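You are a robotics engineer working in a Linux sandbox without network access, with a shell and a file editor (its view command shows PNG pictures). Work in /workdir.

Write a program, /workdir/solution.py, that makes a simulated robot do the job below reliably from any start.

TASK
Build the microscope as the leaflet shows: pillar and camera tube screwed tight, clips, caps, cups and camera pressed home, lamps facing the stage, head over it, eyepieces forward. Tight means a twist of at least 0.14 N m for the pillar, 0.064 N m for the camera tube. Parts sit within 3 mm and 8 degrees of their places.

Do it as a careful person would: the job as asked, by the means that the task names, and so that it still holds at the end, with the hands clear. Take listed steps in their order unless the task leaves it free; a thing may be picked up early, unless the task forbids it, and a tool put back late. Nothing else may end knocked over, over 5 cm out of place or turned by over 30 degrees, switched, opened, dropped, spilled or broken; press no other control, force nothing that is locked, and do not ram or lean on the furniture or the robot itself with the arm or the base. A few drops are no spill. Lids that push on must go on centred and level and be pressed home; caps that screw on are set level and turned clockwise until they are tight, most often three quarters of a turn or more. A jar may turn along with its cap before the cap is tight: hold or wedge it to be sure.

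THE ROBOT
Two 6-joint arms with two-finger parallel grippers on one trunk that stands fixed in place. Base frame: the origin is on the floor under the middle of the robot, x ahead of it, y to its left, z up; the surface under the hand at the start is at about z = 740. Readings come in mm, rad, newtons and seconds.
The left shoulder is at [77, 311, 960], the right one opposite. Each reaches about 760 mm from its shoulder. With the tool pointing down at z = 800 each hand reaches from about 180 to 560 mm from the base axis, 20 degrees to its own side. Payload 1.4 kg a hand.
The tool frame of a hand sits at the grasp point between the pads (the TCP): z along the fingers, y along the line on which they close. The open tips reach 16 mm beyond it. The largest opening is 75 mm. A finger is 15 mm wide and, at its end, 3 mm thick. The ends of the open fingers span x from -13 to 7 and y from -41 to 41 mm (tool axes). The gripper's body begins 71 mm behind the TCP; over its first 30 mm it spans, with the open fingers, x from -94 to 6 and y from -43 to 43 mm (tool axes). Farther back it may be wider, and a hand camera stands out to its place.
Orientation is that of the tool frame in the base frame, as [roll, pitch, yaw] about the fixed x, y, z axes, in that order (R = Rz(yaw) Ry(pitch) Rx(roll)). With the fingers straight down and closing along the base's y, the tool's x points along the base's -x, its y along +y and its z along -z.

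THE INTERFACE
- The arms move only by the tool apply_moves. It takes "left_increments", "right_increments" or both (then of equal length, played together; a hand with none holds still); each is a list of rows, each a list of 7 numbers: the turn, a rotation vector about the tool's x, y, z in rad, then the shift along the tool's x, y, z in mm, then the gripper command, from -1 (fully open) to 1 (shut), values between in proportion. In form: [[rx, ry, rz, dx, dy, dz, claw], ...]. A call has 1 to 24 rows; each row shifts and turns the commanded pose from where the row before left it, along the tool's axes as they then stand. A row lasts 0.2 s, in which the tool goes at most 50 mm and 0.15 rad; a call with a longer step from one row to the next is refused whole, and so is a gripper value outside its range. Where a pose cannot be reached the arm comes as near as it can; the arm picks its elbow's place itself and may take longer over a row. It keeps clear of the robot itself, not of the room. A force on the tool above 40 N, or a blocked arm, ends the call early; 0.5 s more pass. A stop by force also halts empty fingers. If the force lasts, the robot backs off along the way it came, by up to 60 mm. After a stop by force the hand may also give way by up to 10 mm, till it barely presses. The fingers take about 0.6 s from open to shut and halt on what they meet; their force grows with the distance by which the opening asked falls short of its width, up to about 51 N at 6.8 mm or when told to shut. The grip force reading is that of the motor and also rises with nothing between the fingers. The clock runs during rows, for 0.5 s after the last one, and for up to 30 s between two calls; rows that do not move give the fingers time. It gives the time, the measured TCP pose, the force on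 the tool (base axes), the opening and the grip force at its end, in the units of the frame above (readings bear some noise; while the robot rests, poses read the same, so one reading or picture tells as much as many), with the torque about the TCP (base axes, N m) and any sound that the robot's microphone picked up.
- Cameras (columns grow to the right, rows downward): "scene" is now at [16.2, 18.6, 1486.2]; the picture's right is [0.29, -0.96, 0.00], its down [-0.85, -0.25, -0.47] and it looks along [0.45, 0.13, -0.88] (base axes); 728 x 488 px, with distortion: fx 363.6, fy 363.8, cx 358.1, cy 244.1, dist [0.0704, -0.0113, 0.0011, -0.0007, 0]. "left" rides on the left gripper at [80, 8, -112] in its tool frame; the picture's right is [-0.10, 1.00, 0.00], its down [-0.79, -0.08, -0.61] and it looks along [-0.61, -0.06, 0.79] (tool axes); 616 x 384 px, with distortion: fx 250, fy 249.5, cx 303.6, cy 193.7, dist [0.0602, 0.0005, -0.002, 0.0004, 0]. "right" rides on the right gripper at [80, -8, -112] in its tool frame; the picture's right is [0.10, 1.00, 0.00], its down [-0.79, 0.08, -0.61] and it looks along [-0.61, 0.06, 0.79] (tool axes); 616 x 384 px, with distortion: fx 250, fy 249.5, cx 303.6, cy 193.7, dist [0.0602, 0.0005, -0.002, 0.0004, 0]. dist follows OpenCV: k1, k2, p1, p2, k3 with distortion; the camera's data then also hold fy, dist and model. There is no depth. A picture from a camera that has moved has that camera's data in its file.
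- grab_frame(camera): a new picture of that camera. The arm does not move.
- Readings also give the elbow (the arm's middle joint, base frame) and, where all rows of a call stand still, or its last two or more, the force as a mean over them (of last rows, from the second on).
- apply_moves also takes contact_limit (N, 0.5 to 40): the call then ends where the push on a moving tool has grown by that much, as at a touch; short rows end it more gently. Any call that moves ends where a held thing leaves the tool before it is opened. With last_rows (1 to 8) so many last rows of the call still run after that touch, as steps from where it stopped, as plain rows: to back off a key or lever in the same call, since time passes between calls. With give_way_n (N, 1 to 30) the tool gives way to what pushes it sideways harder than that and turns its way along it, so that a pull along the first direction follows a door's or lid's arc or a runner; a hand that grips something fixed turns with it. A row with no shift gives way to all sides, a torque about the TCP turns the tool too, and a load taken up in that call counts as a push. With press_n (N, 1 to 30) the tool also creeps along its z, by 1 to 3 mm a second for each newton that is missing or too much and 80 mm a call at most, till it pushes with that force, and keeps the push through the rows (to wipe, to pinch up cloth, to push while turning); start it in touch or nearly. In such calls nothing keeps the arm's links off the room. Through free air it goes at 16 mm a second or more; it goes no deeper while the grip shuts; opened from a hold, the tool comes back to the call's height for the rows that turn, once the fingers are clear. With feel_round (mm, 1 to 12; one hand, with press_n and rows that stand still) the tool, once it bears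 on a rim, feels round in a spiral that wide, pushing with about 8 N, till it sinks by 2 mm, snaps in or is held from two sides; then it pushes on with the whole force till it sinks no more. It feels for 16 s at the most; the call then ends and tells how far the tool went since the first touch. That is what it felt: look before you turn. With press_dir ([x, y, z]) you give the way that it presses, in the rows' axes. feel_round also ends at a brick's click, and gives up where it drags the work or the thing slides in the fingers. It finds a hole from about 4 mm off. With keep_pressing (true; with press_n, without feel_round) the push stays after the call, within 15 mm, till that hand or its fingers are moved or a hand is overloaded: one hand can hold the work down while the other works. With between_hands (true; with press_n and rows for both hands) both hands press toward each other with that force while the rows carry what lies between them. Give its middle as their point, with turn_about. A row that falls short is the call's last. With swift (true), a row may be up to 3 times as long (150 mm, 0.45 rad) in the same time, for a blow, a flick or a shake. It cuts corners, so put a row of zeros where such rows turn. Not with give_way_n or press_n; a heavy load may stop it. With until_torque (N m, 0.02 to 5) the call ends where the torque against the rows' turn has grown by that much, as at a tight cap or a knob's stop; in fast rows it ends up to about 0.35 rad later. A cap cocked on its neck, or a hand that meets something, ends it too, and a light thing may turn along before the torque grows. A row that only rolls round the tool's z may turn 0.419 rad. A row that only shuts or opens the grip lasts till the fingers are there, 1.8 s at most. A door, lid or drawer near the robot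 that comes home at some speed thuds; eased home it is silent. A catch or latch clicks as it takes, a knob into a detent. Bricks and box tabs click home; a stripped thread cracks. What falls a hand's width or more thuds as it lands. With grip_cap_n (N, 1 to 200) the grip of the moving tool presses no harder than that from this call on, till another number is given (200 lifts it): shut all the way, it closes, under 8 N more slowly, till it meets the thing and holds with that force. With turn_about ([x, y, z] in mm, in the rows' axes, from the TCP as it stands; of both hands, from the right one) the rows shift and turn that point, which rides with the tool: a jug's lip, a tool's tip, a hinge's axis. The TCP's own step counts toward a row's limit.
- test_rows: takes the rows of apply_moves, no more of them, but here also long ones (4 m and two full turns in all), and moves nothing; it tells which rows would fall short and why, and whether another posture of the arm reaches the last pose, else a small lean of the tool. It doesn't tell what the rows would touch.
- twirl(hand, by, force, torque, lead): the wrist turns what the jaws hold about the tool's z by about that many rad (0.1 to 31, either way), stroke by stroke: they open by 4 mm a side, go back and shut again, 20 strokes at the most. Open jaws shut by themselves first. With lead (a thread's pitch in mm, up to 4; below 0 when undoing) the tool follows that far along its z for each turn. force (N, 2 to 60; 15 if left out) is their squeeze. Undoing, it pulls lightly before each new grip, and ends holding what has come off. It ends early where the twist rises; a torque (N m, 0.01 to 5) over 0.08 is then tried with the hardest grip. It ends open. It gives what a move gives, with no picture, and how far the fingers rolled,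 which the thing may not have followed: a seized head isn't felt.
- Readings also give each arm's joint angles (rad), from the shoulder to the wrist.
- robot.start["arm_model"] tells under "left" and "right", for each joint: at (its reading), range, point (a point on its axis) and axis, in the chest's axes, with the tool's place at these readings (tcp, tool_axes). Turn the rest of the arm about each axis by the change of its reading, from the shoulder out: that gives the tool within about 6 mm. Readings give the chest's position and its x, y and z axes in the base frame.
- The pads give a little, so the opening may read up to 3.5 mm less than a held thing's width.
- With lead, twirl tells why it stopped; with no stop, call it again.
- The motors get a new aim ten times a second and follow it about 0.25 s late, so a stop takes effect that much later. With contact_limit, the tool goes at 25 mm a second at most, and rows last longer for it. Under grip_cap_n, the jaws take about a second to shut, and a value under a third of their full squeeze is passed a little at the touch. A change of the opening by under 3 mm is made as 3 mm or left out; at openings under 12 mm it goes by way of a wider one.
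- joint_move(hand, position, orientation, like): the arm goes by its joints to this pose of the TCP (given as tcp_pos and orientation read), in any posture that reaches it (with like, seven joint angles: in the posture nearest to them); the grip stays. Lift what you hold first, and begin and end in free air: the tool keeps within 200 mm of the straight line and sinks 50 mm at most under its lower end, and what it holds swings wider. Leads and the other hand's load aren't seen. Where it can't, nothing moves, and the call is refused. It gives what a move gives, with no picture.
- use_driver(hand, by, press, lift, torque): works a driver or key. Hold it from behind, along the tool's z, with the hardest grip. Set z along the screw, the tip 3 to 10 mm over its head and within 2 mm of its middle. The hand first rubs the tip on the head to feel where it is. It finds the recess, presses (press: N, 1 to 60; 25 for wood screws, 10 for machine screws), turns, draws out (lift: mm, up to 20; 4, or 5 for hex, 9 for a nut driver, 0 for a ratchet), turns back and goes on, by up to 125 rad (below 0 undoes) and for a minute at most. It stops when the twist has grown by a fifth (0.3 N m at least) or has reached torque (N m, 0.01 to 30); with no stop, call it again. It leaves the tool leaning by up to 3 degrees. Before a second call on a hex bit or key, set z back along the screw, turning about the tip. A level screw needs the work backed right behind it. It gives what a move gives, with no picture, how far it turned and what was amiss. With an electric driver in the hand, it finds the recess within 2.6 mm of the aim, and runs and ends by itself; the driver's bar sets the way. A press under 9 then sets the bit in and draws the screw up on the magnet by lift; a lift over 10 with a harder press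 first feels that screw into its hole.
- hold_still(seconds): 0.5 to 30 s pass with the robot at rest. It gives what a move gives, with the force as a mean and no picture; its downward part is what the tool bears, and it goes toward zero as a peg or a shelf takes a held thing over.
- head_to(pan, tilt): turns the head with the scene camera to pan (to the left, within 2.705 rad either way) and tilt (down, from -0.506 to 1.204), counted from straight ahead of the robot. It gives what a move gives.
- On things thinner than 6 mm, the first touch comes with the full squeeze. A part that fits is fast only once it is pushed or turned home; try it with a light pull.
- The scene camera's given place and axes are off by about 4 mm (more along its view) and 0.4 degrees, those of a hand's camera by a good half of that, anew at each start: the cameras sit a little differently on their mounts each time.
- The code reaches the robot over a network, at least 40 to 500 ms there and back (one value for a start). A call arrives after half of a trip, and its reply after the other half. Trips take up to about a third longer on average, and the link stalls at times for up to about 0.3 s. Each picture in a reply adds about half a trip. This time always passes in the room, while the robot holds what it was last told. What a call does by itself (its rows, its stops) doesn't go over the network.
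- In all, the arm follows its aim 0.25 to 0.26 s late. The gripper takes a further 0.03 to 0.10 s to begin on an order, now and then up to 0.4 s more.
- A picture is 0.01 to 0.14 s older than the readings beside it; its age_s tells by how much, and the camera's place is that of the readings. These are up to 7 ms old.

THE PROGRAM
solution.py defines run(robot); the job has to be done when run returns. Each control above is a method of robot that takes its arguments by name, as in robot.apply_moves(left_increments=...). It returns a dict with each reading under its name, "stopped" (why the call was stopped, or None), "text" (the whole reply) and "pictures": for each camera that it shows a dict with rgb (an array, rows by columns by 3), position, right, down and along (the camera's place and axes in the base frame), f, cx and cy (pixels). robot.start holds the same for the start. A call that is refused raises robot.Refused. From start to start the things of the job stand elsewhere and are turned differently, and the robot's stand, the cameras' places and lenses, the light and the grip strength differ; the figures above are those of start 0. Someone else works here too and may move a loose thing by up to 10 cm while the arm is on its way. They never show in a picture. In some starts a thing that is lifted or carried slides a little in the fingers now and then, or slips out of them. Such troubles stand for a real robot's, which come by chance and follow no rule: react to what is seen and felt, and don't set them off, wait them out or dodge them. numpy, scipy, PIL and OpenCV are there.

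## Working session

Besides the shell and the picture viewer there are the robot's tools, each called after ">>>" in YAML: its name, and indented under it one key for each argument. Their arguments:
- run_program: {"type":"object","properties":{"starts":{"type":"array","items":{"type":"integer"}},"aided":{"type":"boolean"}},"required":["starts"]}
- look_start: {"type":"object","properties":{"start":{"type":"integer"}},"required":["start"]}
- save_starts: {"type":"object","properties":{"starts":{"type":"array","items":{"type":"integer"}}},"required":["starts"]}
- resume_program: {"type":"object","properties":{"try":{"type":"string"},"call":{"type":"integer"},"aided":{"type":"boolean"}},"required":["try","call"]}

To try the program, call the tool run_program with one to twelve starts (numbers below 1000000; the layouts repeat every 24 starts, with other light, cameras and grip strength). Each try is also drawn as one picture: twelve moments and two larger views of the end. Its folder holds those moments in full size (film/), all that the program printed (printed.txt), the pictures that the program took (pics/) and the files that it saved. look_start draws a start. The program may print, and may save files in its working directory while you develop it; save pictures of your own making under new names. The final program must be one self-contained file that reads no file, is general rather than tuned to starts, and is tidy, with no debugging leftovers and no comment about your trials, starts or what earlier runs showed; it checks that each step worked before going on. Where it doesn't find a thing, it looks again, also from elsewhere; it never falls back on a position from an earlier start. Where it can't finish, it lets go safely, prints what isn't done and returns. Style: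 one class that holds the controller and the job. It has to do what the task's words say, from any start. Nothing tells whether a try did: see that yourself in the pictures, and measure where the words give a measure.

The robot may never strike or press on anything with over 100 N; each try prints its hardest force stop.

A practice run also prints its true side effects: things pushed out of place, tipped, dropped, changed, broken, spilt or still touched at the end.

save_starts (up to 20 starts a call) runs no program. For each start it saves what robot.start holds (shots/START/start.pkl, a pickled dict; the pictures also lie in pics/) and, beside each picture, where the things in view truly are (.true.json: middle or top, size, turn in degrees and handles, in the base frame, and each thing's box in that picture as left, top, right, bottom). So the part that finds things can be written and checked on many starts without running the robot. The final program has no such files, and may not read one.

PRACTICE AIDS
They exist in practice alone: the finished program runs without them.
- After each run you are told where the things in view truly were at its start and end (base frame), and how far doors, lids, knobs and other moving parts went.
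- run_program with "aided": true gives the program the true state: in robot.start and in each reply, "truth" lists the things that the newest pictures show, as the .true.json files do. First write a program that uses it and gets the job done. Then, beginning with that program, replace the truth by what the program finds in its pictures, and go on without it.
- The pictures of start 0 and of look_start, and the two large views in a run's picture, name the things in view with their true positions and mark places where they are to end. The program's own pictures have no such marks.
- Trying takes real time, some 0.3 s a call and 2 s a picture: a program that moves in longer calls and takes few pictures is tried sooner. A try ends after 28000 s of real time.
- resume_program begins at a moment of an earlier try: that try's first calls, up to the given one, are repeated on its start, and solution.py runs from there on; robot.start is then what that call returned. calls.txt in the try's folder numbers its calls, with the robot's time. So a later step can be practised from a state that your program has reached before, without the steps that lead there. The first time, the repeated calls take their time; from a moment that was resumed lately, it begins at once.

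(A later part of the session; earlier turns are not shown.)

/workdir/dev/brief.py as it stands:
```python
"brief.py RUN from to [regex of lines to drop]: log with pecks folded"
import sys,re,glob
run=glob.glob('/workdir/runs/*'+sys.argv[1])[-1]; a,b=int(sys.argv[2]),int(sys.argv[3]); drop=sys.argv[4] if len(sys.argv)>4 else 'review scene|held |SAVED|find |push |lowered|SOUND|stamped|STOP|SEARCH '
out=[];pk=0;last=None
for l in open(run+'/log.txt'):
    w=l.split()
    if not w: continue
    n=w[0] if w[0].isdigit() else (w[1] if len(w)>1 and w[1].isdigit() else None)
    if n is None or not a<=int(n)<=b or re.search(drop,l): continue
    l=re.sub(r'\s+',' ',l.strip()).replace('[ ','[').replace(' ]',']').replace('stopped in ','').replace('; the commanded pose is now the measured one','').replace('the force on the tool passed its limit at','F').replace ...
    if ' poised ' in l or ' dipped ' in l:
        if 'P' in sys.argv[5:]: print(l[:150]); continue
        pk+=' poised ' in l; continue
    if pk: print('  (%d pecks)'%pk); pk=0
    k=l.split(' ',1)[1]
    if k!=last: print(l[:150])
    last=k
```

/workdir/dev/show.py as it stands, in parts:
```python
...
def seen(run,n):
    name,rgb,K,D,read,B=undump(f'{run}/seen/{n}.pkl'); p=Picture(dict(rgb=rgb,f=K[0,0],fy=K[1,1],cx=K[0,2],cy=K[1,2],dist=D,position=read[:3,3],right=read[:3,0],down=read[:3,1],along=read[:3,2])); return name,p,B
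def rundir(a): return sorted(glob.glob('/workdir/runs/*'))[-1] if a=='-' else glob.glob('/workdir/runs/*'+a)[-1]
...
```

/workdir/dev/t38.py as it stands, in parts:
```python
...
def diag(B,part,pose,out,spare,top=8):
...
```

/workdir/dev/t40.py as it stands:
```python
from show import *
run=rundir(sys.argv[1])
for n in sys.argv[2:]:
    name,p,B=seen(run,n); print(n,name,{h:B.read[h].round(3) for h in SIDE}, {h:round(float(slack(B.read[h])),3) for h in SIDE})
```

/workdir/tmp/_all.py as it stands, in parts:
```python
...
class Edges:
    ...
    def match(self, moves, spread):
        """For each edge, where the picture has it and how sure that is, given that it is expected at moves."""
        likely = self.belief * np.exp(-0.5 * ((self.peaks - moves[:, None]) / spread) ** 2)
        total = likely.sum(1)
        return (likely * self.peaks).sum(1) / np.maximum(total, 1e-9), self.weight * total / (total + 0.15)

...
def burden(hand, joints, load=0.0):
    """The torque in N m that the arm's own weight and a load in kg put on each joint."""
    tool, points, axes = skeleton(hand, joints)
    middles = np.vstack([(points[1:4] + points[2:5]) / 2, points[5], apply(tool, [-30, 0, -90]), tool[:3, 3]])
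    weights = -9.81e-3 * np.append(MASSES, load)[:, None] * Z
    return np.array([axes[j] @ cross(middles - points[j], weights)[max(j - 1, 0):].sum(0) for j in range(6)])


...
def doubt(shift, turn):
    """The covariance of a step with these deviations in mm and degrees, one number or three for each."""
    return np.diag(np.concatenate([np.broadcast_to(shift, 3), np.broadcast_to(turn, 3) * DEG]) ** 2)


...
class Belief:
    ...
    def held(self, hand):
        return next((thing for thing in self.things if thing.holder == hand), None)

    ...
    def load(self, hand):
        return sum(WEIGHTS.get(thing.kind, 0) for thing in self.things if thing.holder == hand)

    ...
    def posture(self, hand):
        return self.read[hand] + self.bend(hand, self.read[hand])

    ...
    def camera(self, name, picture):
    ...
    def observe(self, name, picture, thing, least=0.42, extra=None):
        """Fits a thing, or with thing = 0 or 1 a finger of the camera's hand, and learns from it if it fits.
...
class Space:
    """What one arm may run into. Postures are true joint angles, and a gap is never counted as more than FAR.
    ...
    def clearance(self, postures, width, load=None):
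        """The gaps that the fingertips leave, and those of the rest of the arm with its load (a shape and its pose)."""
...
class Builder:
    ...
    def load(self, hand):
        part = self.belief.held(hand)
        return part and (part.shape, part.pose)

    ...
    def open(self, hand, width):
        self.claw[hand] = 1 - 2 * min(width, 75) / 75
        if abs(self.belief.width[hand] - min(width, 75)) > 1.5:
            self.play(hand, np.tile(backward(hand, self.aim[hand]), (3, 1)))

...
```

View /workdir/tmp/m.png

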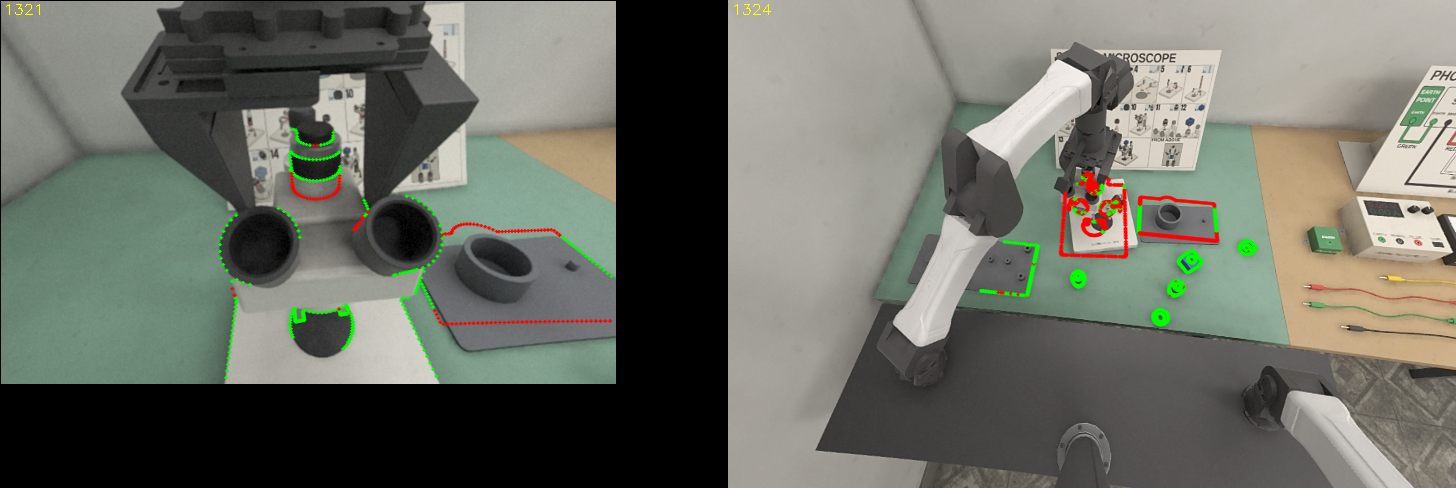

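```bash
cd /workdir/dev; cat > track.py <<'EOF'
"track.py RUN name[,name] [from to] [tol]: true poses when they change"
import sys,glob,pickle,numpy as np
run=glob.glob('/workdir/runs/*'+sys.argv[1])[-1]; T=pickle.load(open(run+'/truth.pkl','rb')); a,b=(int(sys.argv[3]),int(sys.argv[4])) if len(sys.argv)>4 else (0,1e9); tol=float(sys.argv[5]) if len(sys.argv)>5 else 2.5
last={}
for n in sorted(T):
    if not a<=n<=b: continue
    for key in sys.argv[2].split(','):
        for t in T[n]:
            if not t['name'].endswith(key): continue
            v=np.array([*t['centre'],t['yaw'],t['tilt']]); L=last.setdefault(key,[])
            d=[np.abs((v-u+[0,0,0,180,0])%[1e9,1e9,1e9,360,1e9]-[0,0,0,180,0]).max() if 0 else max(np.abs(v-u)[[0,1,2,4]].max(),abs((v[3]-u[3]+180)%360-180)) for u in L]
            if not d or min(d)>tol:
                print('%d %s %s;'%(n,key,' '.join('%d'%x for x in v)),end=' '); L.append(v); del L[:-2 if key in('clip','lamp','eyepiece') else -1]
print()
EOF
for s in 13 16 18 12 0 4 3; do echo "== $s"; n=$(grep -m1 "DONE sleeve" ../runs/033_start$s/log.txt | cut -d' ' -f1); grep -E "DONE (arm|cap|head)" ../runs/033_start$s/log.txt | tr '\n' ' '; python track.py 033_start$s 'base,focus arm' $n 3000 | cut -c1-700; done
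```

```text
== 13
1291 == DONE arm  1343 == DONE cap  1251 base 599 166 760 12 0; 1251 focus arm 601 453 763 100 0; 1266 focus arm 589 450 768 100 4; 1269 focus arm 593 190 952 13 3; 1273 focus arm 593 187 950 12 2; 1279 focus arm 595 182 928 11 2; 1291 focus arm 595 182 863 12 1; 1386 focus arm 607 186 863 24 1; 1389 focus arm 610 188 863 28 1; 1395 focus arm 619 193 862 37 1; 1425 focus arm 621 195 862 40 1; 1432 focus arm 629 202 862 51 1; 1439 focus arm 626 200 862 47 1; 1566 focus arm 623 197 862 43 1; 
== 16
480 == DONE arm  691 == DONE cap  443 base 539 66 760 -86 0; 443 focus arm 627 220 763 -93 0; 456 focus arm 615 225 770 -97 3; 458 focus arm 549 71 954 -86 2; 462 focus arm 552 69 949 -86 1; 469 focus arm 555 67 934 -85 1; 480 focus arm 556 68 862 -86 1; 824 focus arm 555 72 862 -90 1; 863 focus arm 556 77 862 -95 1; 
== 18
1101 == DONE arm  1172 == DONE cap  1027 base 538 134 760 -88 0; 1027 focus arm 652 470 763 85 0; 1040 focus arm 640 467 768 85 3; 1043 focus arm 626 87 950 18 3; 1047 focus arm 628 84 947 18 2; 1054 focus arm 631 81 926 17 2; 1065 focus arm 630 81 862 16 1; 1079 focus arm 594 82 863 -19 1; 1101 focus arm 555 136 863 -88 1; 1189 focus arm 558 157 863 -109 1; 
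== 12
1343 == DONE arm  1389 == DONE cap  1281 base 472 103 760 -82 0; 1281 focus arm 553 331 763 62 0; 1293 focus arm 541 329 770 62 4; 1296 focus arm 536 60 951 -7 2; 1300 focus arm 536 58 943 -7 2; 1308 focus arm 538 55 928 -8 2; 1320 focus arm 538 55 863 -7 1; 1343 focus arm 488 105 862 -82 1; 1486 focus arm 488 108 862 -85 1; 
== 0
1600 == DONE arm  1685 == DONE cap  1528 base 452 113 760 -81 0; 1528 focus arm 490 438 763 -2 0; 1540 focus arm 479 435 778 -6 2; 1546 focus arm 509 391 763 -23 0; 1571 focus arm 501 390 778 -23 2; 1574 focus arm 462 119 956 -81 3; 1578 focus arm 463 117 953 -81 2; 1589 focus arm 469 115 930 -81 2; 1600 focus arm 468 115 863 -81 1; 1603 focus arm 489 79 863 -39 1; 1700 focus arm 496 74 862 -32 1; 1774 focus arm 486 82 863 -44 1; 
== 4
1204 == DONE arm  1254 == DONE cap  1127 base 657 15 760 -176 0; 1127 focus arm 593 331 763 -87 0; 1142 focus arm 581 330 768 -87 4; 1144 focus arm 612 -20 954 -124 2; 1147 focus arm 615 -26 937 -125 1; 1160 focus arm 616 -25 920 -125 1; 1169 focus arm 616 -25 862 -126 1; 1183 focus arm 646 -3 863 -163 1; 1204 focus arm 674 -2 862 169 1; 1307 focus arm 695 -10 862 148 1; 
== 3
1187 == DONE arm  1241 == DONE cap  1276 == DONE head  1490 == DONE head  1509 == DONE arm  1092 base 447 43 760 -95 0; 1092 focus arm 563 384 763 86 0; 1104 focus arm 551 380 768 86 4; 1107 focus arm 562 72 949 130 2; 1117 focus arm 567 74 926 131 2; 1128 focus arm 566 75 862 132 1; 1147 focus arm 503 91 862 -161 1; 1169 focus arm 464 42 862 -96 1; 1447 focus arm 464 45 862 -99 1; 1509 focus arm 464 42 862 -96 1; 1765 focus arm 464 45 862 -99 1; 1907 focus arm 465 48 862 -102 1; 
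```

```bash
cd /workdir/dev; D='review scene|held |SAVED|find |lowered|stamped|STOP|SEARCH '; python brief.py 033_start13 1343 1392 "$D" P; awk '$1>=1383 && $1<=1390' ../runs/033_start13/joints.txt | cut -c1-140; python brief.py 033_start18 1172 1194 "$D" P;  awk '$1>=1183 && $1<=1193' ../runs/033_start18/joints.txt | cut -c1-140; awk '$1>=1596 && $1<=1604' ../runs/033_start0/joints.txt | cut -c1-140; python brief.py 033_start4 1169 1204 "$D"
```

```text
1343 confirm cap 0.85 [-0.3 -0.4 0.3] tilt 0.68 yaw 0.00 ~[-0.4 -0.5 0.1] t1/0 y103.0 z929.0
1343 == DONE cap
1343 plan head 4.20 ((left 74.79))
1348 review left (0.52) ~[1.5 -3.5 -0.3] t1/0 y89.0 z802.0
1350 review left (0.40) ~[1.5 -3.4 -0.3] t1/0 y89.0 z802.0
1355 grasp head [0.5 -1.3 1.4|0.8 -0.2 1.7] 56.10 56.00
1357 review left (0.42) ~[1.2 -3.2 0.4] t5/5 y88.0 z813.0
1373 SEARCHED () MB 665
1373 plan head 4.70 ((right 97.59))
1377 review right (0.49) ~[1.9 -1.6 -0.4] t63/63 y102.0 z776.0
1379 review right (0.44) ~[1.7 -1.8 -0.3] t63/63 y102.0 z776.0
1382 grasp head [0.3 -0.9 -0.5|-0.5 0.5 -0.0] 55.80 56.00
1384 review right (0.49) ~[0.5 -3. -1.1] t70/68 y101.0 z799.0
1386 review right (0.39 0.27) ~[-11.6 -4.3 0.2] t0/1 y24.0 z863.0
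1390 watch ((0.74 0.27) (0.42 0.10)) [5.8 -54.6 2.5] ~[0.6 -0.2 -0.1] t6/6 y109.0 z886.0
1390 TROUBLE the arm is not seen where it was
1392 TROUBLE in recovery the right arm finds no free way
1383 r lag [  4. -46. -17. -37.  -4.  -1.] fr [ 4. 19. 11.  9.  6.  7.] tcp [ 584.4 -118.5  830.5] w 55.8 f [-3.7 -1.5 -7.9]
1385 r lag [ 42.   7. -21. -94. -95.  49.] fr [ 4. 20. 11. 15.  6.  7.] tcp [622.3  89.6 913.7] w 55.8 f [-3.9 -7.8 -2.3]
1387 l lag [-5. 10.  9. -7.  5.  7.] fr [ 4. 13. 10. 11.  6.  7.] tcp [570.7 155.4 947.2] w 0.0 f [1.4 0.5 1.1]
1388 r lag [  48.    7.  -28. -111. -100.   44.] fr [ 4. 20. 11. 15.  6.  7.] tcp [619.5  90.4 899.4] w 55.8 f [-2.  -7.9 -3.7]
1172 confirm cap None [0. -0. 0.] tilt 0.00 yaw 0.00 ~[0. -0.1 -0.2] t0/0 y134.0 z929.0
1172 == DONE cap
1172 plan head 5.01 ((right 53.07))
1177 review right (0.74) ~[-1. -1.7 -0.3] t8/8 y108.0 z807.0
1184 grasp head [-0.2 0.4 0.1|-0.2 0.4 0.1] 55.90 56.00
1186 review right (0.72) ~[-1.6 -2.6 -0.8] t2/2 y108.0 z821.0
1189 review right (0.71 0.20) ~[-3.3 -20.7 0.3] t1/1 y-109.0 z863.0
1194 watch ((0.70 0.24) (0.74 0.15)) [17.4 -25.7 6.6] ~[-1.8 -0.8 0.5] t7/6 y152.0 z890.0
1194 TROUBLE the arm is not seen where it was
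1183 r lag [ -1.   3.  -4. -11.  -1.  -0.] fr [ 4. 11.  8. 11.  6.  7.] tcp [ 441.7 -159.2  825.1] w 69.8 f [-0.2  0.7 -0.6]
1184 r lag [-1.  3. -4. -9. -3. -0.] fr [ 4. 11.  8. 11.  6.  7.] tcp [ 442.1 -159.4  825.5] w 55.9 f [-1.1 -0.6  0.7]
1185 r lag [ -1. -30. -23. -78.  -6.   1.] fr [ 4. 11. 10. 12.  7.  7.] tcp [ 422.9 -166.9  843.6] w 55.9 f [-0.1  0.4 -8.3]
1188 r lag [ -5.  -7. -26. -73. -21.   1.] fr [ 4. 19. 12. 11.  8.  7.] tcp [503.4 108.9 925.3] w 55.9 f [-8.5 -7.3 -8.3]
1191 l lag [  4.  11.   6. -12.  12. -12.] fr [ 4. 14.  8.  8.  9.  7.] tcp [511.5 234.5 883.2] w 32.9 f [-0.7 -0.2  1.5]
1192 r lag [ -7. -38. -11. -96.  -3.  -7.] fr [ 4. 19. 12. 11.  8.  7.] tcp [497.6 111.5 917.2] w 55.9 f [ 4.6  4.3 -6.6]
1596 l lag [-1. 26. 23.  2. 17. -3.] fr [ 4. 13.  9.  7.  6.  7.] tcp [485.  120.4 866.3] w 63.7 f [-1.4  0.1  4.5]
1597 l lag [  1.   6.  10. -15.   5.  -3.] fr [ 4. 15. 10.  8.  7.  7.] tcp [484.2 120.  866. ] w 63.7 f [-3.2  0.8  0.3]
1598 l lag [  1.  -2.   5. -19.   2.  -3.] fr [ 4. 14. 10.  8.  7.  7.] tcp [484.4 120.  866.1] w 71.6 f [-2.4  2.  -0.6]
1599 l lag [ -5. -20.  13.   2.  -9. -10.] fr [ 4. 14. 10.  8.  7.  7.] tcp [466.9 117.9 894. ] w 71.6 f [ 1.9 -0.7 -1. ]
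1601 l lag [-6. 17. -3. -1.  6. -8.] fr [ 4. 17. 10.  9.  7.  7.] tcp [ 311.6 -228.   789.3] w 40.0 f [0.1 2.1 1.3]
1169 confirm arm 0.69 [0.2 -0.4 0.7] tilt 0.92 yaw 59.46 ~[-1. 0.9 1.] t1/1 y-126.0 z862.0
1169 stroke arm left -59.46 -37.16 75.63 [0. -39.4 28.]
1173 review left (0.26) ~[-0.9 0.7 1.1] t1/1 y-126.0 z862.0
1175 review left (0.33) ~[-0.9 0.7 1.1] t1/1 y-126.0 z862.0
1178 grasp arm [0.7 0.7 1.0|0.1 0.1 0.4] 63.60 64.00
1179 swivel -37.16 -37.09 -0.26
1183 confirm arm 0.25 [0.1 -0.3 0.7] tilt 0.93 yaw 22.26 ~[-0.6 0.6 0.1] t1/1 y-163.0 z863.0
1185 confirm arm 0.72 [0.2 -0.2 0.8] tilt 0.92 yaw 22.17 ~[-0.6 0.6 0.3] t1/1 y-163.0 z863.0
1185 stroke arm right -22.17 -22.17 82.01 [-0. -0. 34.]
1192 review right (0.42) ~[-0.6 0.3 0.7] t0/1 y-163.0 z863.0
1194 review right (0.35) ~[-0.6 0.3 0.7] t0/1 y-163.0 z863.0
1199 grasp arm [0.6 -0.3 -0.9|0.6 0.1 0.4] 43.30 44.40
1200 swivel -22.17 -22.41 -0.09
1204 confirm arm 0.41 [0.2 -0.1 0.8] tilt 0.31 yaw 0.45 ~[-5.9 1.7 1.7] t0/1 y169.0 z862.0
1204 == DONE arm
1204 plan cap 3.24 ((right 52.52))
```

```bash
cd /workdir/dev; python - <<'EOF'
from show import *
import re,collections
# load from joint lag at pictures taken while a part is held
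res=collections.defaultdict(list)
for run in sorted(glob.glob('/workdir/runs/033_start*')):
    J={}
    for l in open(run+'/joints.txt'):
        m=re.match(r'(\d+) (\w) lag \[(.*?)\] fr .* f \[(.*?)\]',l); J[int(m[1])]=(m[2],np.array(m[3].split(),float),np.array(m[4].split(),float))
    L=open(run+'/log.txt').read().split('\n')
    for l in L:
        w=l.split()
        if len(w)>1 and w[1]=='held':
            n=int(w[0]); name,p,B=seen(run,n); t=B.held(name)
            if t is None: continue
            k=max(k for k in J if k<n and J[k][0]==name[0]); q=B.read[name]
            per=(burden(name,q,1.0)-burden(name,q,0))/STIFFNESS*1e3
            extra=(J[k][1][1:5]@per[1:5])/(per[1:5]@per[1:5])
            res[t.kind].append((run.split('start')[1],n,round(WEIGHTS.get(t.kind,0)-extra,2),J[k][2][2]))
for k,v in res.items():
    print(k,len(v),np.percentile([x[2] for x in v],[25,50,75]),np.percentile([x[3] for x in v],[25,50,75]))
print(res['head'])
EOF
```

```text
filter 41 [-0.03  0.02  0.12] [-1.7  0.3  1.1]
plate 43 [0.01 0.05 0.12] [-2.   0.3  1. ]
clip 120 [-0.02  0.03  0.08] [-1.7  -1.15  0.72]
lamp 113 [0.01 0.05 0.11] [-2.1 -1.   0.8]
pillar 26 [0.26 0.31 0.34] [-3.38 -2.8  -0.68]
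sleeve 22 [0.05 0.09 0.13] [-2.48 -2.05 -0.42]
arm 19 [0.33 0.44 0.53] [-5.4 -5.2 -3.9]
cap 26 [-0.    0.06  0.1 ] [-2.35 -1.4  -0.72]
head 66 [0.68 0.83 0.91] [-8.   -7.05 -5.22]
tube 7 [0.08 0.11 0.14] [-2.25 -1.3   0.  ]
camera 20 [0.04 0.1  0.17] [-2.17 -0.9   0.43]
eyepiece 54 [-0.03  0.1   0.2 ] [-2.2  -0.3   0.85]
cup 4 [-0.03  0.    0.04] [-1.75 -0.65  0.7 ]
[('0', 1770, np.float64(0.68), np.float64(-8.3)), ('0', 1774, np.float64(0.78), np.float64(-5.0)), ('1', 1131, np.float64(0.9), np.float64(-8.4)), ('1', 1133, np.float64(0.68), np.float64(-7.1)), ('12', 587, np.float64(0.9), np.float64(-8.0)), ('12', 591, np.float64(0.78), np.float64(-5.6)), ('12', 637, np.float64(1.02), np.float64(-7.8)), ('12', 641, np.float64(0.59), np.float64(-5.5)), ('12', 663, np.float64(1.04), np.float64(-8.5)), ('12', 667, np.float64(0.81), np.float64(-4.9)), ('12', 695, np.float64(0.93), np.float64(-8.0)), ('12', 699, np.float64(0.7), np.float64(-4.7)), ('12', 725, np.float64(0.94), np.float64(-9.2)), ('12', 729, np.float64(0.66), np.float64(-4.3)), ('12', 756, np.float64(0.91), np.float64(-8.5)), ('12', 760, np.float64(0.81), np.float64(-3.0)), ('12', 786, np.float64(0.9), np.float64(-8.8)), ('12', 790, np.float64(0.74), np.float64(-4.9)), ('12', 1401, np.float64(0.78), np.float64(-8.7)), ('12', 1404, np.float64(0.67), np.float64(-3.2)), ('12', 1519, np.float64(0.51), np.float64(-0.9)), ('13', 1357, np.float64(0.83), np.float64(-7.5)), ('13', 1384, np.float64(1.05), np.float64(-7.9)), ('13', 1386, np.float64(0.85), np.float64(-2.3)), ('13', 1396, np.float64(0.89), np.float64(-6.9)), ('13', 1420, np.float64(1.04), np.float64(-6.9)), ('13', 1422, np.float64(1.02), np.float64(-3.4)), ('13', 1440, np.float64(0.85), np.float64(-6.0)), ('13', 1461, np.float64(1.16), np.float64(-8.0)), ('13',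 1465, np.float64(0.83), np.float64(-5.7)), ('13', 1493, np.float64(0.91), np.float64(-8.5)), ('13', 1496, np.float64(0.71), np.float64(-4.0)), ('13', 1734, np.float64(1.04), np.float64(-7.4)), ('13', 1756, np.float64(0.91), np.float64(-7.6)), ('13', 1758, np.float64(0.75), np.float64(-7.1)), ('13', 1769, np.float64(0.91), np.float64(-5.8)), ('16', 705, np.float64(1.07), np.float64(-7.3)), ('16', 774, np.float64(-0.63), np.float64(6.2)), ('16', 808, np.float64(0.82), np.float64(-7.6)), ('16', 812, np.float64(0.63), np.float64(-1.9)), ('16', 864, np.float64(0.64), np.float64(-4.1)), ('16', 884, np.float64(0.81), np.float64(-7.9)), ('16', 886, np.float64(0.63), np.float64(-7.8)), ('16', 898, np.float64(0.85), np.float64(-5.9)), ('16', 920, np.float64(0.69), np.float64(-9.0)), ('16', 923, np.float64(0.59), np.float64(-6.9)), ('16', 936, np.float64(0.67), np.float64(-6.7)), ('16', 963, np.float64(0.59), np.float64(-7.5)), ('16', 965, np.float64(0.7), np.float64(-6.4)), ('16', 976, np.float64(0.76), np.float64(-7.0)), ('18', 1186, np.float64(1.19), np.float64(-8.3)), ('18', 1189, np.float64(0.91), np.float64(-8.3)), ('18', 1201, np.float64(0.53), np.float64(-4.9)), ('18', 1225, np.float64(0.87), np.float64(-8.2)), ('18', 1229, np.float64(0.64), np.float64(-5.2)), ('3', 1254, np.float64(0.85), np.float64(-8.2)), ('3', 1256, np.float64(0.66), np.float64(-7.8)), ('4', 1267, np.float64(0.66), np.float64(-8.4)), ('4', 1274, np.float64(0.95), np.float64(-5.6)), ('4', 1304, np.float64(0.56), np.float64(-8.7)), ('4', 1307, np.float64(0.9), np.float64(-5.9)), ('4', 1319, np.float64(1.2), np.float64(-7.0)), ('4', 1341, np.float64(0.94), np.float64(-7.6)), ('4', 1350, np.float64(0.93), np.float64(-5.3)), ('6', 950, np.float64(0.98), np.float64(-8.0)), ('6', 979, np.float64(0.89), np.float64(-4.5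))]
```

```bash
cd /workdir/dev; for s in 0 1 2 3 4 6 8 12 13 16 17 18; do echo -n "$s: "; python track.py 033_start$s base 0 3000 1.5 | cut -c1-400; done; python brief.py 033_start4 923 1092 'review|held |SAVED|find |lowered|stamped|STOP|SEARCH |push'
```

```text
0: 4 base 455 130 760 -91 0; 481 base 453 125 760 -88 0; 506 base 452 113 760 -81 0; 
1: 3 base 477 32 760 -85 0; 1324 base 492 18 760 -77 0; 
2: 3 base 466 -17 760 -88 0; 749 base 465 -19 760 -89 0; 
3: 3 base 447 43 760 -95 0; 
4: 3 base 657 16 760 -176 0; 
6: 3 base 530 34 760 -87 0; 
8: 4 base 531 135 760 -88 0; 
12: 3 base 471 103 760 -82 0; 
13: 4 base 598 166 760 12 0; 
16: 3 base 539 66 760 -86 0; 
17: 3 base 498 157 760 -90 0; 53 base 570 167 760 -91 0; 
18: 3 base 538 134 760 -88 0; 
923 confirm lamp 0.69 [0.2 1.1 -0.6] tilt 2.94 yaw -0.30 ~[-2.4 -0.3 -0.1] t3/5 y131.0 z787.0
923 == DONE lamp
923 plan pillar 0.77 ((right 74.93))
939 grasp pillar [0.0 -1.2 0.5|-0.1 0.6 0.2] 21.30 22.00
949 watch ((0.70 0.76) (0.68 0.84)) [3.6 0.1 10.4] ~[-0.6 -0.8 -0.8] t1/1 y-82.0 z860.0
  (1 pecks)
959 watch ((0.69 0.79) (0.65 0.86)) [-0.5 0.4 5.9] ~[-0.1 -0.1 -0.4] t0/0 y-82.0 z855.0
965 confirm pillar 0.71 [-0.3 0.3 6.2] tilt 0.17 yaw 0.00 ~[0. -0.2 -0.1] t0/0 y-82.0 z855.0
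965 stroke pillar right -200.00 -96.30 82.46 [0. -0. 130.]
975 grasp pillar [1.5 0.1 -1.1|0.3 -0.1 0.3] 21.50 22.00
979 twist (0.05 0.09) 0.27 ((pillar 855.00 -178.00))
987 twist (0.06 0.11) 0.53 ((pillar 854.00 84.00))
994 twist (0.09 0.09) 0.80 ((pillar 854.00 -12.00))
1002 twist (0.09 0.05) 1.07 ((pillar 853.00 -108.00))
1011 twist (0.13 0.07) 1.34 ((pillar 853.00 155.00))
1017 twist (0.03 0.06) 1.60 ((pillar 853.00 58.00))
1026 twist (0.08 0.10) 1.87 ((pillar 852.00 -38.00))
1032 twist (-0.01 0.10) 2.14 ((pillar 852.00 -135.00))
1038 twist (0.06 0.11) 2.41 ((pillar 851.00 128.00))
1045 twist (0.11 0.04) 2.67 ((pillar 851.00 32.00))
1052 twist (0.04 0.01) 2.94 ((pillar 851.00 -64.00))
1062 twist (0.05 0.07) 3.21 ((pillar 850.00 -162.00))
1071 twist (0.13 0.09) 3.48 ((pillar 850.00 101.00))
1081 twist (0.08 0.03) 3.74 ((pillar 849.00 4.00))
1090 twist (0.09 0.34) 4.01 ((pillar 849.00 -81.00))
1092 MOVED pillar 0.44 0.76 [-0.4 -2.0 2.1|1.2 2.1 -3.6] ~[-0.1 -0.9 -0.4] t0/0 y-81.0 z849.0
1092 confirm pillar 0.77 [5. 0.4 3.1] tilt 3.83 yaw -4.53
1092 == DONE pillar
1092 plan sleeve 3.20 ((right 64.29))
```

```bash
cd /workdir/dev; python brief.py 033_start3 429 836 'review scene|held |SAVED|find |push |lowered|SOUND|stamped|STOP|SEARCH |review' | cut -c1-125;  python brief.py 033_start1 494 787 'review scene|held |SAVED|find |push |lowered|SOUND|stamped|STOP|SEARCH |review' | cut -c1-125
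```

```text
429 confirm clip 0.54 [0.1 0. -0.] tilt 0.48 yaw -0.06 ~[-0.8 -0.4 0.9] t0/0 y-97.0 z764.0
429 == DONE clip
429 plan lamp 7.15 ((left 8.20) (left 60.01))
440 grasp lamp [0.3 -0.3 0.0|-0.1 0.2 -0.0] 13.80 14.60
449 down [-2.6 -0.3 -1.2|0.2 0.6 0.0]
452 plan lamp 3.58 ((left 60.00))
467 grasp lamp [-1.1 0.5 -2.0|-0.4 0.8 -0.2] 13.60 14.60
473 MOVED base 0.56 0.77 [0.7 -12.9 -1.4|-0.6 0.3 -0.3]
478 watch ((0.65 0.04) (0.75 0.71)) [-4.6 -1.2 13.8] ~[0.1 10.8 0.7] t1/1 y-83.0 z801.0
  (3 pecks)
512 watch ((0.73 0.14) (0.75 0.71)) [3.3 0.5 14.5] ~[-1.1 10.2 1.] t1/1 y-77.0 z801.0
  (3 pecks)
548 watch ((0.69 0.05) (0.76 0.70)) [1.7 -1.1 14.6] ~[-0.9 10.1 0.4] t1/0 y-77.0 z802.0
  (3 pecks)
589 watch ((0.71 0.08) (0.77 0.73)) [0.5 0.7 15.] ~[-0.4 10.1 0.8] t0/1 y-77.0 z802.0
  (3 pecks)
624 watch ((0.70 0.09) (0.77 0.72)) [3.6 -0.5 15.5] ~[-0.3 9.8 0.2] t1/1 y-77.0 z803.0
  (3 pecks)
661 watch ((0.73 0.08) (0.76 0.72)) [2.8 2.3 14.6] ~[-0.8 9.5 0.3] t1/1 y-77.0 z802.0
  (3 pecks)
697 TROUBLE the lamp does not go in
708 down [-0.9 -0.1 -0.6|0.1 0.2 -0.0]
713 plan lamp 3.82 ((left 60.09))
728 grasp lamp [-2.1 0.4 -2.0|0.1 0.5 -0.0] 13.60 14.60
736 down [-4.1 -0.7 0.2|-0.3 0.9 0.0]
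739 plan lamp 3.69 ((left 60.10))
752 grasp lamp [-1.8 0.5 -2.6|-0.3 0.9 -0.1] 13.30 14.60
754 MOVED lamp 0.29 0.68 [0.1 -3.2 -4.3|-2.6 0.2 0.4]
758 MOVED base 0.47 0.79 [0.4 5.6 0.3|0.1 -0.0 0.3]
763 watch ((0.75 0.73) (0.64 0.76)) [-3.8 -3.2 12.6] ~[0.9 2. -0.4] t0/2 y-25.0 z801.0
  (3 pecks)
794 MOVED lamp 0.62 0.71 [-0.1 -0.8 -1.8|0.1 1.5 1.4]
795 MOVED lamp 0.62 0.78 [1.6 -0.5 1.9|-1.2 -3.3 -0.0] ~[0.5 1.2 -2.1] t1/2 y-24.0 z791.0
795 watch ((0.71 0.80) (0.80 0.79)) [3.5 2.5 2.6] ~[2.4 1. -0.4] t4/2 y-24.0 z791.0
802 watch ((0.72 0.79) (0.76 0.78)) [2.3 2.3 13.4] ~[1.3 1.4 0.2] t1/1 y-24.0 z801.0
  (1 pecks)
810 MOVED lamp 0.70 0.78 [1.5 -1.3 -0.4|1.0 1.0 -0.0] ~[0.4 0.7 -0.2] t0/0 y-28.0 z796.0
810 watch ((0.72 0.80) (0.73 0.79)) [0.7 1.9 7.3] ~[2.6 -0.7 -0.9] t3/0 y-28.0 z796.0
818 confirm lamp 0.84 [-0.2 1.1 -0.5] tilt 2.20 yaw 17.15 ~[1.2 1. -1.] t2/3 y-29.0 z788.0
818 stroke lamp left -17.15 -17.15 9.59 [-0. 0. 13.]
831 grasp lamp [-0.1 -0.6 -0.7|0.1 0.4 0.1] 13.60 14.60
832 swivel -15.93 -15.38 -0.06
836 confirm lamp 0.81 [-0.6 1.3 -1.] tilt 3.59 yaw -0.26 ~[0.4 1.6 -0.9] t4/4 y-44.0 z787.0
836 == DONE lamp
836 plan lamp 10.34 ((left 65.25))
494 confirm lamp 0.79 [-0.1 0.8 -0.6] tilt 3.76 yaw -0.76 ~[-0.5 0.6 -0.4] t4/5 y-36.0 z787.0
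494 == DONE lamp
494 plan lamp 9.77 ((left 22.73) (right 37.47))
505 grasp lamp [0.4 0.3 0.7|0.1 0.2 -0.1] 13.60 14.60
515 down [-0.7 1.2 -0.2|0.2 0.3 0.4]
518 plan lamp 6.45 ((right 37.46))
533 grasp lamp [-0.5 0.4 -0.4|0.0 0.2 0.1] 13.60 14.60
541 down [-1.6 -1.8 -0.2|-0.6 0.4 0.1]
544 plan lamp 9.78 ((left 15.36) (right 37.45))
556 grasp lamp [-0.1 -0.6 -0.5|-0.1 -0.2 -0.1] 13.60 14.60
564 down [-0.5 2.5 0.0|0.3 0.3 0.5]
567 plan lamp 6.66 ((right 37.45))
589 grasp lamp [-0.5 0.1 -1.1|0.9 0.2 0.3] 13.60 14.60
599 down [-4.2 -0.5 -0.1|0.0 1.0 0.2]
602 plan lamp 6.16 ((right 37.44))
618 grasp lamp [-1.5 0.3 -0.7|-0.3 0.3 0.1] 13.60 14.60
628 down [0.1 -1.1 -0.2|-0.3 -0.1 -0.2]
631 plan lamp 6.16 ((right 37.44))
647 grasp lamp [-1.2 -0.8 -1.6|0.2 0.2 0.1] 13.30 14.60
657 down [-5.6 -1.4 -0.3|-0.1 1.0 -0.4]
660 plan lamp 6.17 ((right 37.44))
676 grasp lamp [-1.2 0.4 -0.7|-0.5 0.6 -0.1] 13.30 14.60
685 down [-0.5 0.2 -0.2|-0.0 0.1 0.1]
688 TROUBLE the lamp cannot be taken the right way
690 plan lamp 6.27 ((right 59.94))
701 TROUBLE something is in the way at the lamp
705 plan lamp 8.37 ((right 37.43))
709 MOVED lamp 0.38 0.76 [6.8 -4.4 -0.1|-0.2 -0.0 0.1]
714 grasp lamp [-0.3 0.1 -0.5|0.0 0.3 -0.0] 13.60 14.60
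724 watch ((0.64 0.80) (0.76 0.79)) [0.3 0.8 14.] ~[-0.4 -1.4 -0.8] t1/1 y-32.0 z803.0
  (1 pecks)
736 MOVED lamp 0.53 0.67 [2.8 -1.3 -0.6|0.5 0.9 -1.0]
737 watch ((0.67 0.75) (0.72 0.77)) [0.7 0.1 -0.4] ~[-0.2 -1.1 -0.2] t1/1 y-32.0 z788.0
744 confirm lamp 0.75 [-0.4 0.2 0.1] tilt 4.62 yaw 105.00 ~[-0.1 -1.2 -0.1] t5/4 y-31.0 z787.0
744 stroke lamp right -105.00 -97.50 19.36 [-0. -0. 13.]
761 grasp lamp [0.6 0.2 -0.2|-0.1 0.7 -0.1] 13.60 14.60
762 swivel -97.50 -97.36 -0.00
766 MOVED lamp 0.37 0.81 [-1.0 3.1 -2.0|-6.1 0.1 1.5] ~[0.7 -4.1 0.6] t5/5 y-128.0 z787.0
766 confirm lamp 0.80 [0.6 -0.4 -1.7] tilt 2.81 yaw 9.11
766 stroke lamp left -9.11 -9.11 25.23 [0. -0. 13.]
782 grasp lamp [-0.0 0.6 -0.4|0.3 0.3 0.1] 13.60 14.60
783 swivel -8.91 -8.66 -0.03
787 confirm lamp 0.81 [0. 0.8 -1.1] tilt 3.97 yaw -1.13 ~[-0.2 -1. -1.1] t4/5 y-138.0 z787.0
787 == DONE lamp
787 plan pillar 0.69 ((right 59.96))
```

```bash
cd /workdir/dev; D='review scene|held |SAVED|find |push |lowered|stamped|STOP|SEARCH |review'; python brief.py 033_start2 698 810 "$D" | cut -c1-125; python track.py 033_start2 pillar,base 700 830 1.5; python brief.py 033_start4 268 375 'review scene|held |SAVED|find |lowered|STOP|SEARCH |review' P | cut -c1-125 | head -60
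```

```text
698 confirm lamp 0.83 [-0.8 1.6 -1.] tilt 4.17 yaw 3.80 ~[0.8 -1.1 -1.] t4/4 y-134.0 z787.0
698 == DONE lamp
698 plan pillar 0.66 ((right 59.96))
710 grasp pillar [-0.0 -0.9 -0.9|0.1 -0.2 -0.0] 21.20 22.00
718 MOVED pillar 0.29 0.58 [6.1 2.0 -1.3|0.7 -1.2 0.1]
719 MOVED pillar 0.24 0.74 [-5.2 -1.6 0.1|-0.8 1.9 0.5] ~[5.4 1.3 -1.8] t0/0 y-99.0 z860.0
719 watch ((0.59 0.15) (0.76 0.84)) [1.3 -6.3 9.7] ~[0.4 -0.4 -1.6] t1/0 y-99.0 z860.0
  (1 pecks)
725 watch ((0.52 0.16) (0.71 0.83)) [-1.9 4.1 3.1] ~[3.9 2.1 -3.2] t0/0 y-100.0 z855.0
  (1 pecks)
737 MOVED pillar 0.49 0.57 [1.7 1.0 0.9|-0.5 -0.2 0.0]
738 MOVED pillar 0.67 0.78 [-3.3 -1.8 -0.2|-1.8 3.5 0.0] ~[5.8 2.6 -3.4] t1/1 y-99.0 z860.0
738 watch ((0.58 0.15) (0.80 0.84)) [6. -7.4 7.8] ~[2.3 0.8 -3.7] t4/1 y-99.0 z860.0
  (1 pecks)
750 watch ((0.58 0.36) (0.74 0.81)) [-0.6 3.6 3.1] ~[3.1 0.4 -3.2] t1/0 y-97.0 z855.0
756 watch ((0.58 0.39) (0.78 None)) [-0.5 3.9 14.4] ~[4. 0.1 -2.9] t1/1 y-97.0 z866.0
  (1 pecks)
775 watch ((0.57 0.18) (0.74 0.72)) [-2.5 -0. 8.4] ~[3.8 0.3 -2.9] t0/0 y-96.0 z860.0
  (2 pecks)
796 watch ((0.62 0.14) (0.73 0.78)) [-1.5 -1.5 8.6] ~[4.6 1.5 -2.7] t0/1 y-96.0 z860.0
802 MOVED pillar 0.09 0.59 [2.3 -3.0 -5.1|-17.1 12.1 -16.0] ~[91. 10.4 78.7] t0/88 y-53.0 z776.0
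802 confirm pillar 0.55 [26.1 -15.2 1.5] tilt 20.99 yaw -15.66
802 TROUBLE the pillar does not sit in its place
804 plan pillar 0.69 ((left 74.98))
808 TROUBLE the pillar has been moved
703 pillar 509 -305 824 -90 0; 703 base 466 -17 760 -88 0; 712 pillar 505 -304 842 -90 1; 714 pillar 537 -16 870 -100 0; 718 pillar 536 -15 860 -99 0; 724 pillar 541 -15 855 -100 0; 737 pillar 536 -18 860 -99 1; 749 pillar 540 -17 855 -97 0; 749 base 465 -19 760 -89 0; 755 pillar 539 -17 866 -97 1; 774 pillar 536 -15 860 -96 0; 795 pillar 534 -17 860 -96 1; 802 pillar 449 -27 776 -53 88; 
268 TROUBLE something is in the way at the clip
273 plan clip 8.40 ((left 7.74) (left 59.95))
286 grasp clip [-0.0 0.5 -0.3|-0.2 -0.5 -0.2] 9.50 11.00
294 down [-1.2 1.8 -1.1|0.4 0.1 -0.1]
297 plan clip 4.33 ((left 59.95))
314 grasp clip [-0.4 0.2 -1.9|0.3 0.0 0.1] 9.30 11.00
326 watch ((0.63 0.82) (None 0.78)) [0.7 -0.5 12.1] ~[4. -0.8 0.1] t0/3 y173.0 z777.0
329 poised [0. 0.] [0.6 -0.1 0.3|0.1 0.3 0.1]
330 dipped 8 [1.6 -0.8 3.2]
331 push 3 [0.3 -1.2 -0.1] [-5.8 3.5 5.2]
332 MOVED clip 0.20 0.46 [1.9 -1.4 1.6|0.8 1.8 0.1]
333 watch ((0.48 0.80) (None 0.78)) [0. 0.8 2.] ~[5.5 -1.4 0.9] t3/3 y172.0 z766.0
336 push 6 [-0.5 3.1 1.] [-3. 1.2 9.9]
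337 push 9 [-0.4 4.1 1.5] [-2.8 0.6 12.4]
338 push 12 [0.1 3.9 -0.5] [-10. 3.9 15.4]
342 confirm clip None [0. 0. 1.5] tilt 0.00 yaw -31.09 ~[5.2 -0.5 0.5] t0/0 y173.0 z766.0
345 confirm clip 0.59 [0.3 0.3 0.9] tilt 2.04 yaw -22.64 ~[2.9 0.5 -0.7] t2/0 y173.0 z766.0
345 stamp left 60.00
352 stamped 3 [0.4 -1.1 1.5|-0.2 -0.2 0.0] [0.9 -1. 2.4]
353 stamped 6 [2.5 -2.0 1.5|-0.5 -0.9 0.0] [1.4 -0.8 4.8]
354 stamped 9 [3.5 -5.5 -1.5|-1.1 -1.9 -0.2] [-1.8 2. 9.8]
357 confirm clip 0.71 [0.1 0.4 1.2] tilt 2.07 yaw -21.86 ~[3.7 0.4 -0.5] t2/0 y174.0 z766.0
357 TROUBLE the clip has not snapped in
362 stamp left 52.50
367 stamped 3 [2.0 0.2 0.3|-0.1 -0.6 -0.3] [3.5 -0.5 3.2]
368 stamped 6 [4.5 -0.4 -2.3|-0.3 -1.1 0.0] [-9.1 2.8 7.4]
369 stamped 9 [7.9 0.9 -5.0|-0.1 -1.9 0.7] [2.1 -0.5 7.5]
372 confirm clip 0.58 [0.1 0.1 -1.6] tilt 0.71 yaw -20.69 ~[19.2 9.5 -2.5] t1/0 y-115.0 z766.0
372 TROUBLE the clip has not snapped in
375 stamp left 52.50
```

```bash
cd /workdir/dev; C=3 python show.py 033_start2 714 718 719 795 796 802 ; python - <<'EOF'
import cv2
m=cv2.imread('/workdir/tmp/m.png'); print(m.shape); cv2.imwrite('/workdir/tmp/m.png',cv2.resize(m,None,fx=0.85,fy=0.85,interpolation=cv2.INTER_AREA))
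EOF
```

```text
(768, 1848, 3)
```

View /workdir/tmp/m.png

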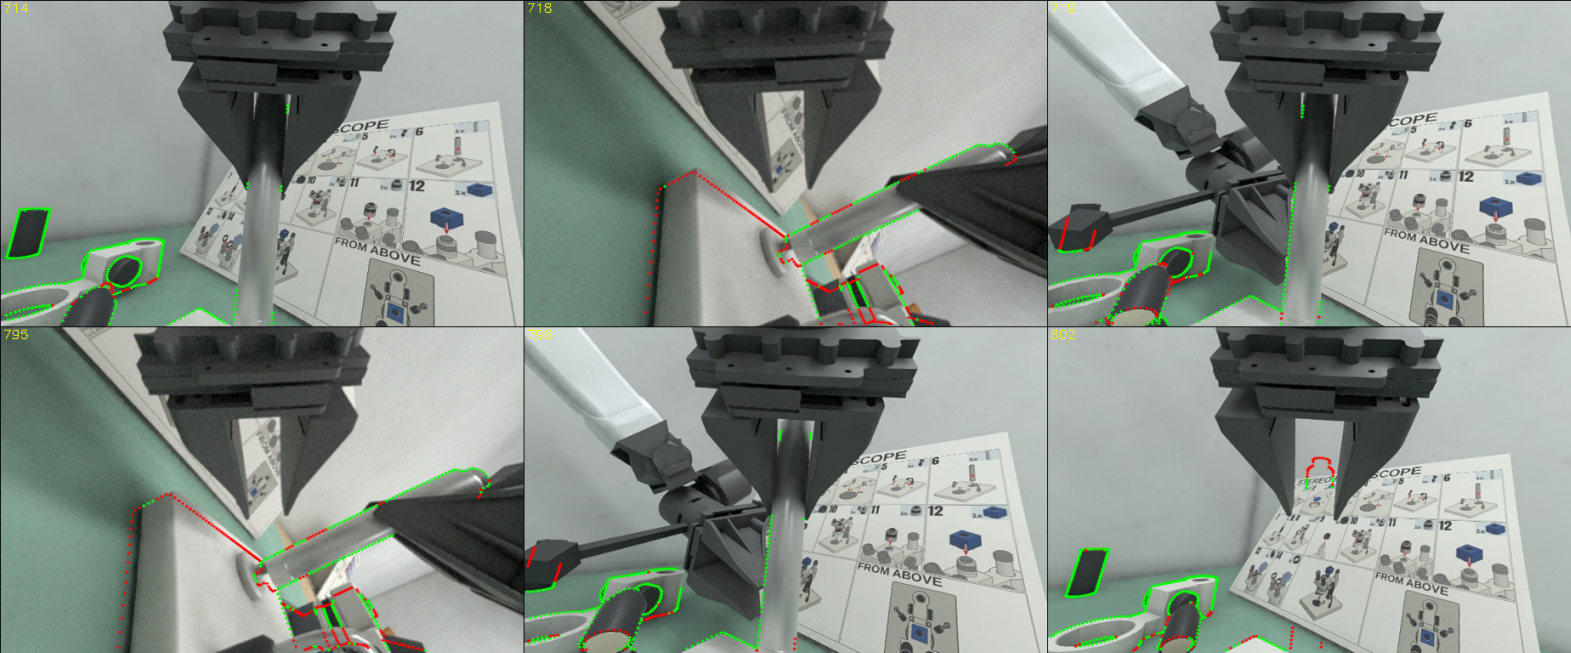

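```bash
cd /workdir/dev; awk '$1>=713 && $1<=722' ../runs/033_start2/joints.txt | cut -c1-140; python t40.py 033_start2 718; python - <<'EOF'
from show import *
r=rundir('033_start2')
name,p,B=seen(r,718); base=B.of('base')[0]
print(B.errors[:36].reshape(6,6).round(4)); print(np.sqrt(np.diag(B.covariance)[:36]).reshape(6,6).round(4))
print(B.observe(name,p,base,extra=doubt(8,3)))
C,sl=B.camera(name,p); print(np.sqrt(np.diag(sl@B.covariance@sl.T)))
print(Space(B,'left').clearance(B.posture('left'),B.width['left']))
# all pictures: share of the base, by camera
import collections
for run in sorted(glob.glob('/workdir/runs/033_start*')):
    L=[l for l in open(run+'/log.txt') if ' watch ((' in l and l.count('(')==3]
    import re
    v=[re.findall(r'\((\S+) (\S+)\)',l.replace('((','(').replace('))',')')) for l in L]
    low=[l.split()[0] for l,x in zip(L,v) if x[0][1]!='None' and float(x[0][1])<0.45]
    print(run[-7:],len(L),low)
EOF
```

```text
713 r lag [  4.  17. -16. -28.   4.   7.] fr [ 4. 15. 10. 12.  6.  7.] tcp [539.9 -20.5 888.7] w 21.2 f [-3.4 -2.7 -0.6]
716 l lag [ -5. -18.  37. -22.  10.   0.] fr [ 4. 18. 10.  8.  9.  7.] tcp [575.2  34.7 808.8] w 23.8 f [ 7.8 -0.1 -2.5]
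717 r lag [ -3.  14.   3. -27.  -2.   9.] fr [ 4. 15. 10. 12.  6.  7.] tcp [538.1 -19.4 877.9] w 21.2 f [-1.   0.3 -0.6]
720 r lag [ -3.  10.   1. -32.   6.  10.] fr [ 4. 15. 10. 12.  6.  7.] tcp [542.2 -19.6 879. ] w 21.2 f [-0.8 -1.1 -0.8]
721 r lag [ -1.   2.   0. -29.   5.   5.] fr [ 4. 15. 10. 12.  6.  7.] tcp [543.9 -19.  881. ] w 21.2 f [-0.3 -0.6  0. ]
722 r lag [ -0.  16.  -2. -12.   3.   2.] fr [ 4. 15. 10. 12.  6.  7.] tcp [543.1 -19.5 876.8] w 21.2 f [ 0.3 -0.3 -0.1]
718 left {'left': array([-0.21,  1.46,  0.6 ,  0.5 ,  1.09, -0.5 ]), 'right': array([ 0.54,  0.55,  1.88, -0.37, -0.03, -0.  ])} {'left': 0.109, 'right': 0.619}
[[  0.01   0.01  -0.01  -0.09   0.05   0.02]
 [  0.     0.    -0.     0.01   0.02   0.  ]
 [ -0.    -0.    -0.    -0.    -0.    -0.  ]
 [ -0.     0.     0.     0.    -0.     0.  ]
 [-20.59   0.6    3.3    0.    -0.01   0.  ]
 [  1.81  -0.9   -1.67   0.    -0.01   0.  ]]
[[0.   0.   0.   0.   0.   0.  ]
 [0.   0.   0.   0.   0.   0.  ]
 [0.   0.   0.   0.   0.   0.  ]
 [0.   0.   0.   0.   0.   0.  ]
 [0.81 0.64 0.47 0.   0.   0.  ]
 [0.13 0.08 0.11 0.   0.   0.  ]]
(np.float64(0.6696421331818369), array([10.18, -5.33, -1.18, -0.01,  0.  , -0.01]))
[0.66 0.55 0.39 0.   0.   0.  ]
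(np.float64(25.3482140242287), np.float64(28.73661758557688))
_start0 44 ['1779']
_start1 43 ['1349', '1389', '1435', '1474', '1522', '1559', '1595', '1636', '1669', '1704', '1741', '1774', '1811', '1848', '1884', '1917', '1951', '1984']
start12 25 ['1301', '1448', '1511']
start13 47 ['1274', '1390', '1426', '1433', '1501', '1508', '1522', '1538', '1545', '1555', '1567', '1578', '1585', '1591', '1615', '1622', '1640', '1650', '1657', '1665', '1675', '1685', '1692', '1697', '1723', '1763']
start16 20 ['838', '858', '891', '928', '970']
start17 23 ['102', '136', '172', '212', '250', '287', '361', '430', '465', '507', '552', '635']
start18 19 ['1194']
_start2 22 ['719', '725', '738', '750', '756', '775', '796']
_start3 55 ['478', '512', '548', '589', '624', '661', '1112', '1298', '1305', '1719']
_start4 20 []
_start6 36 ['522']
_start8 31 ['1041', '1049', '1189', '1517', '1521', '1530', '1539', '1546']
```

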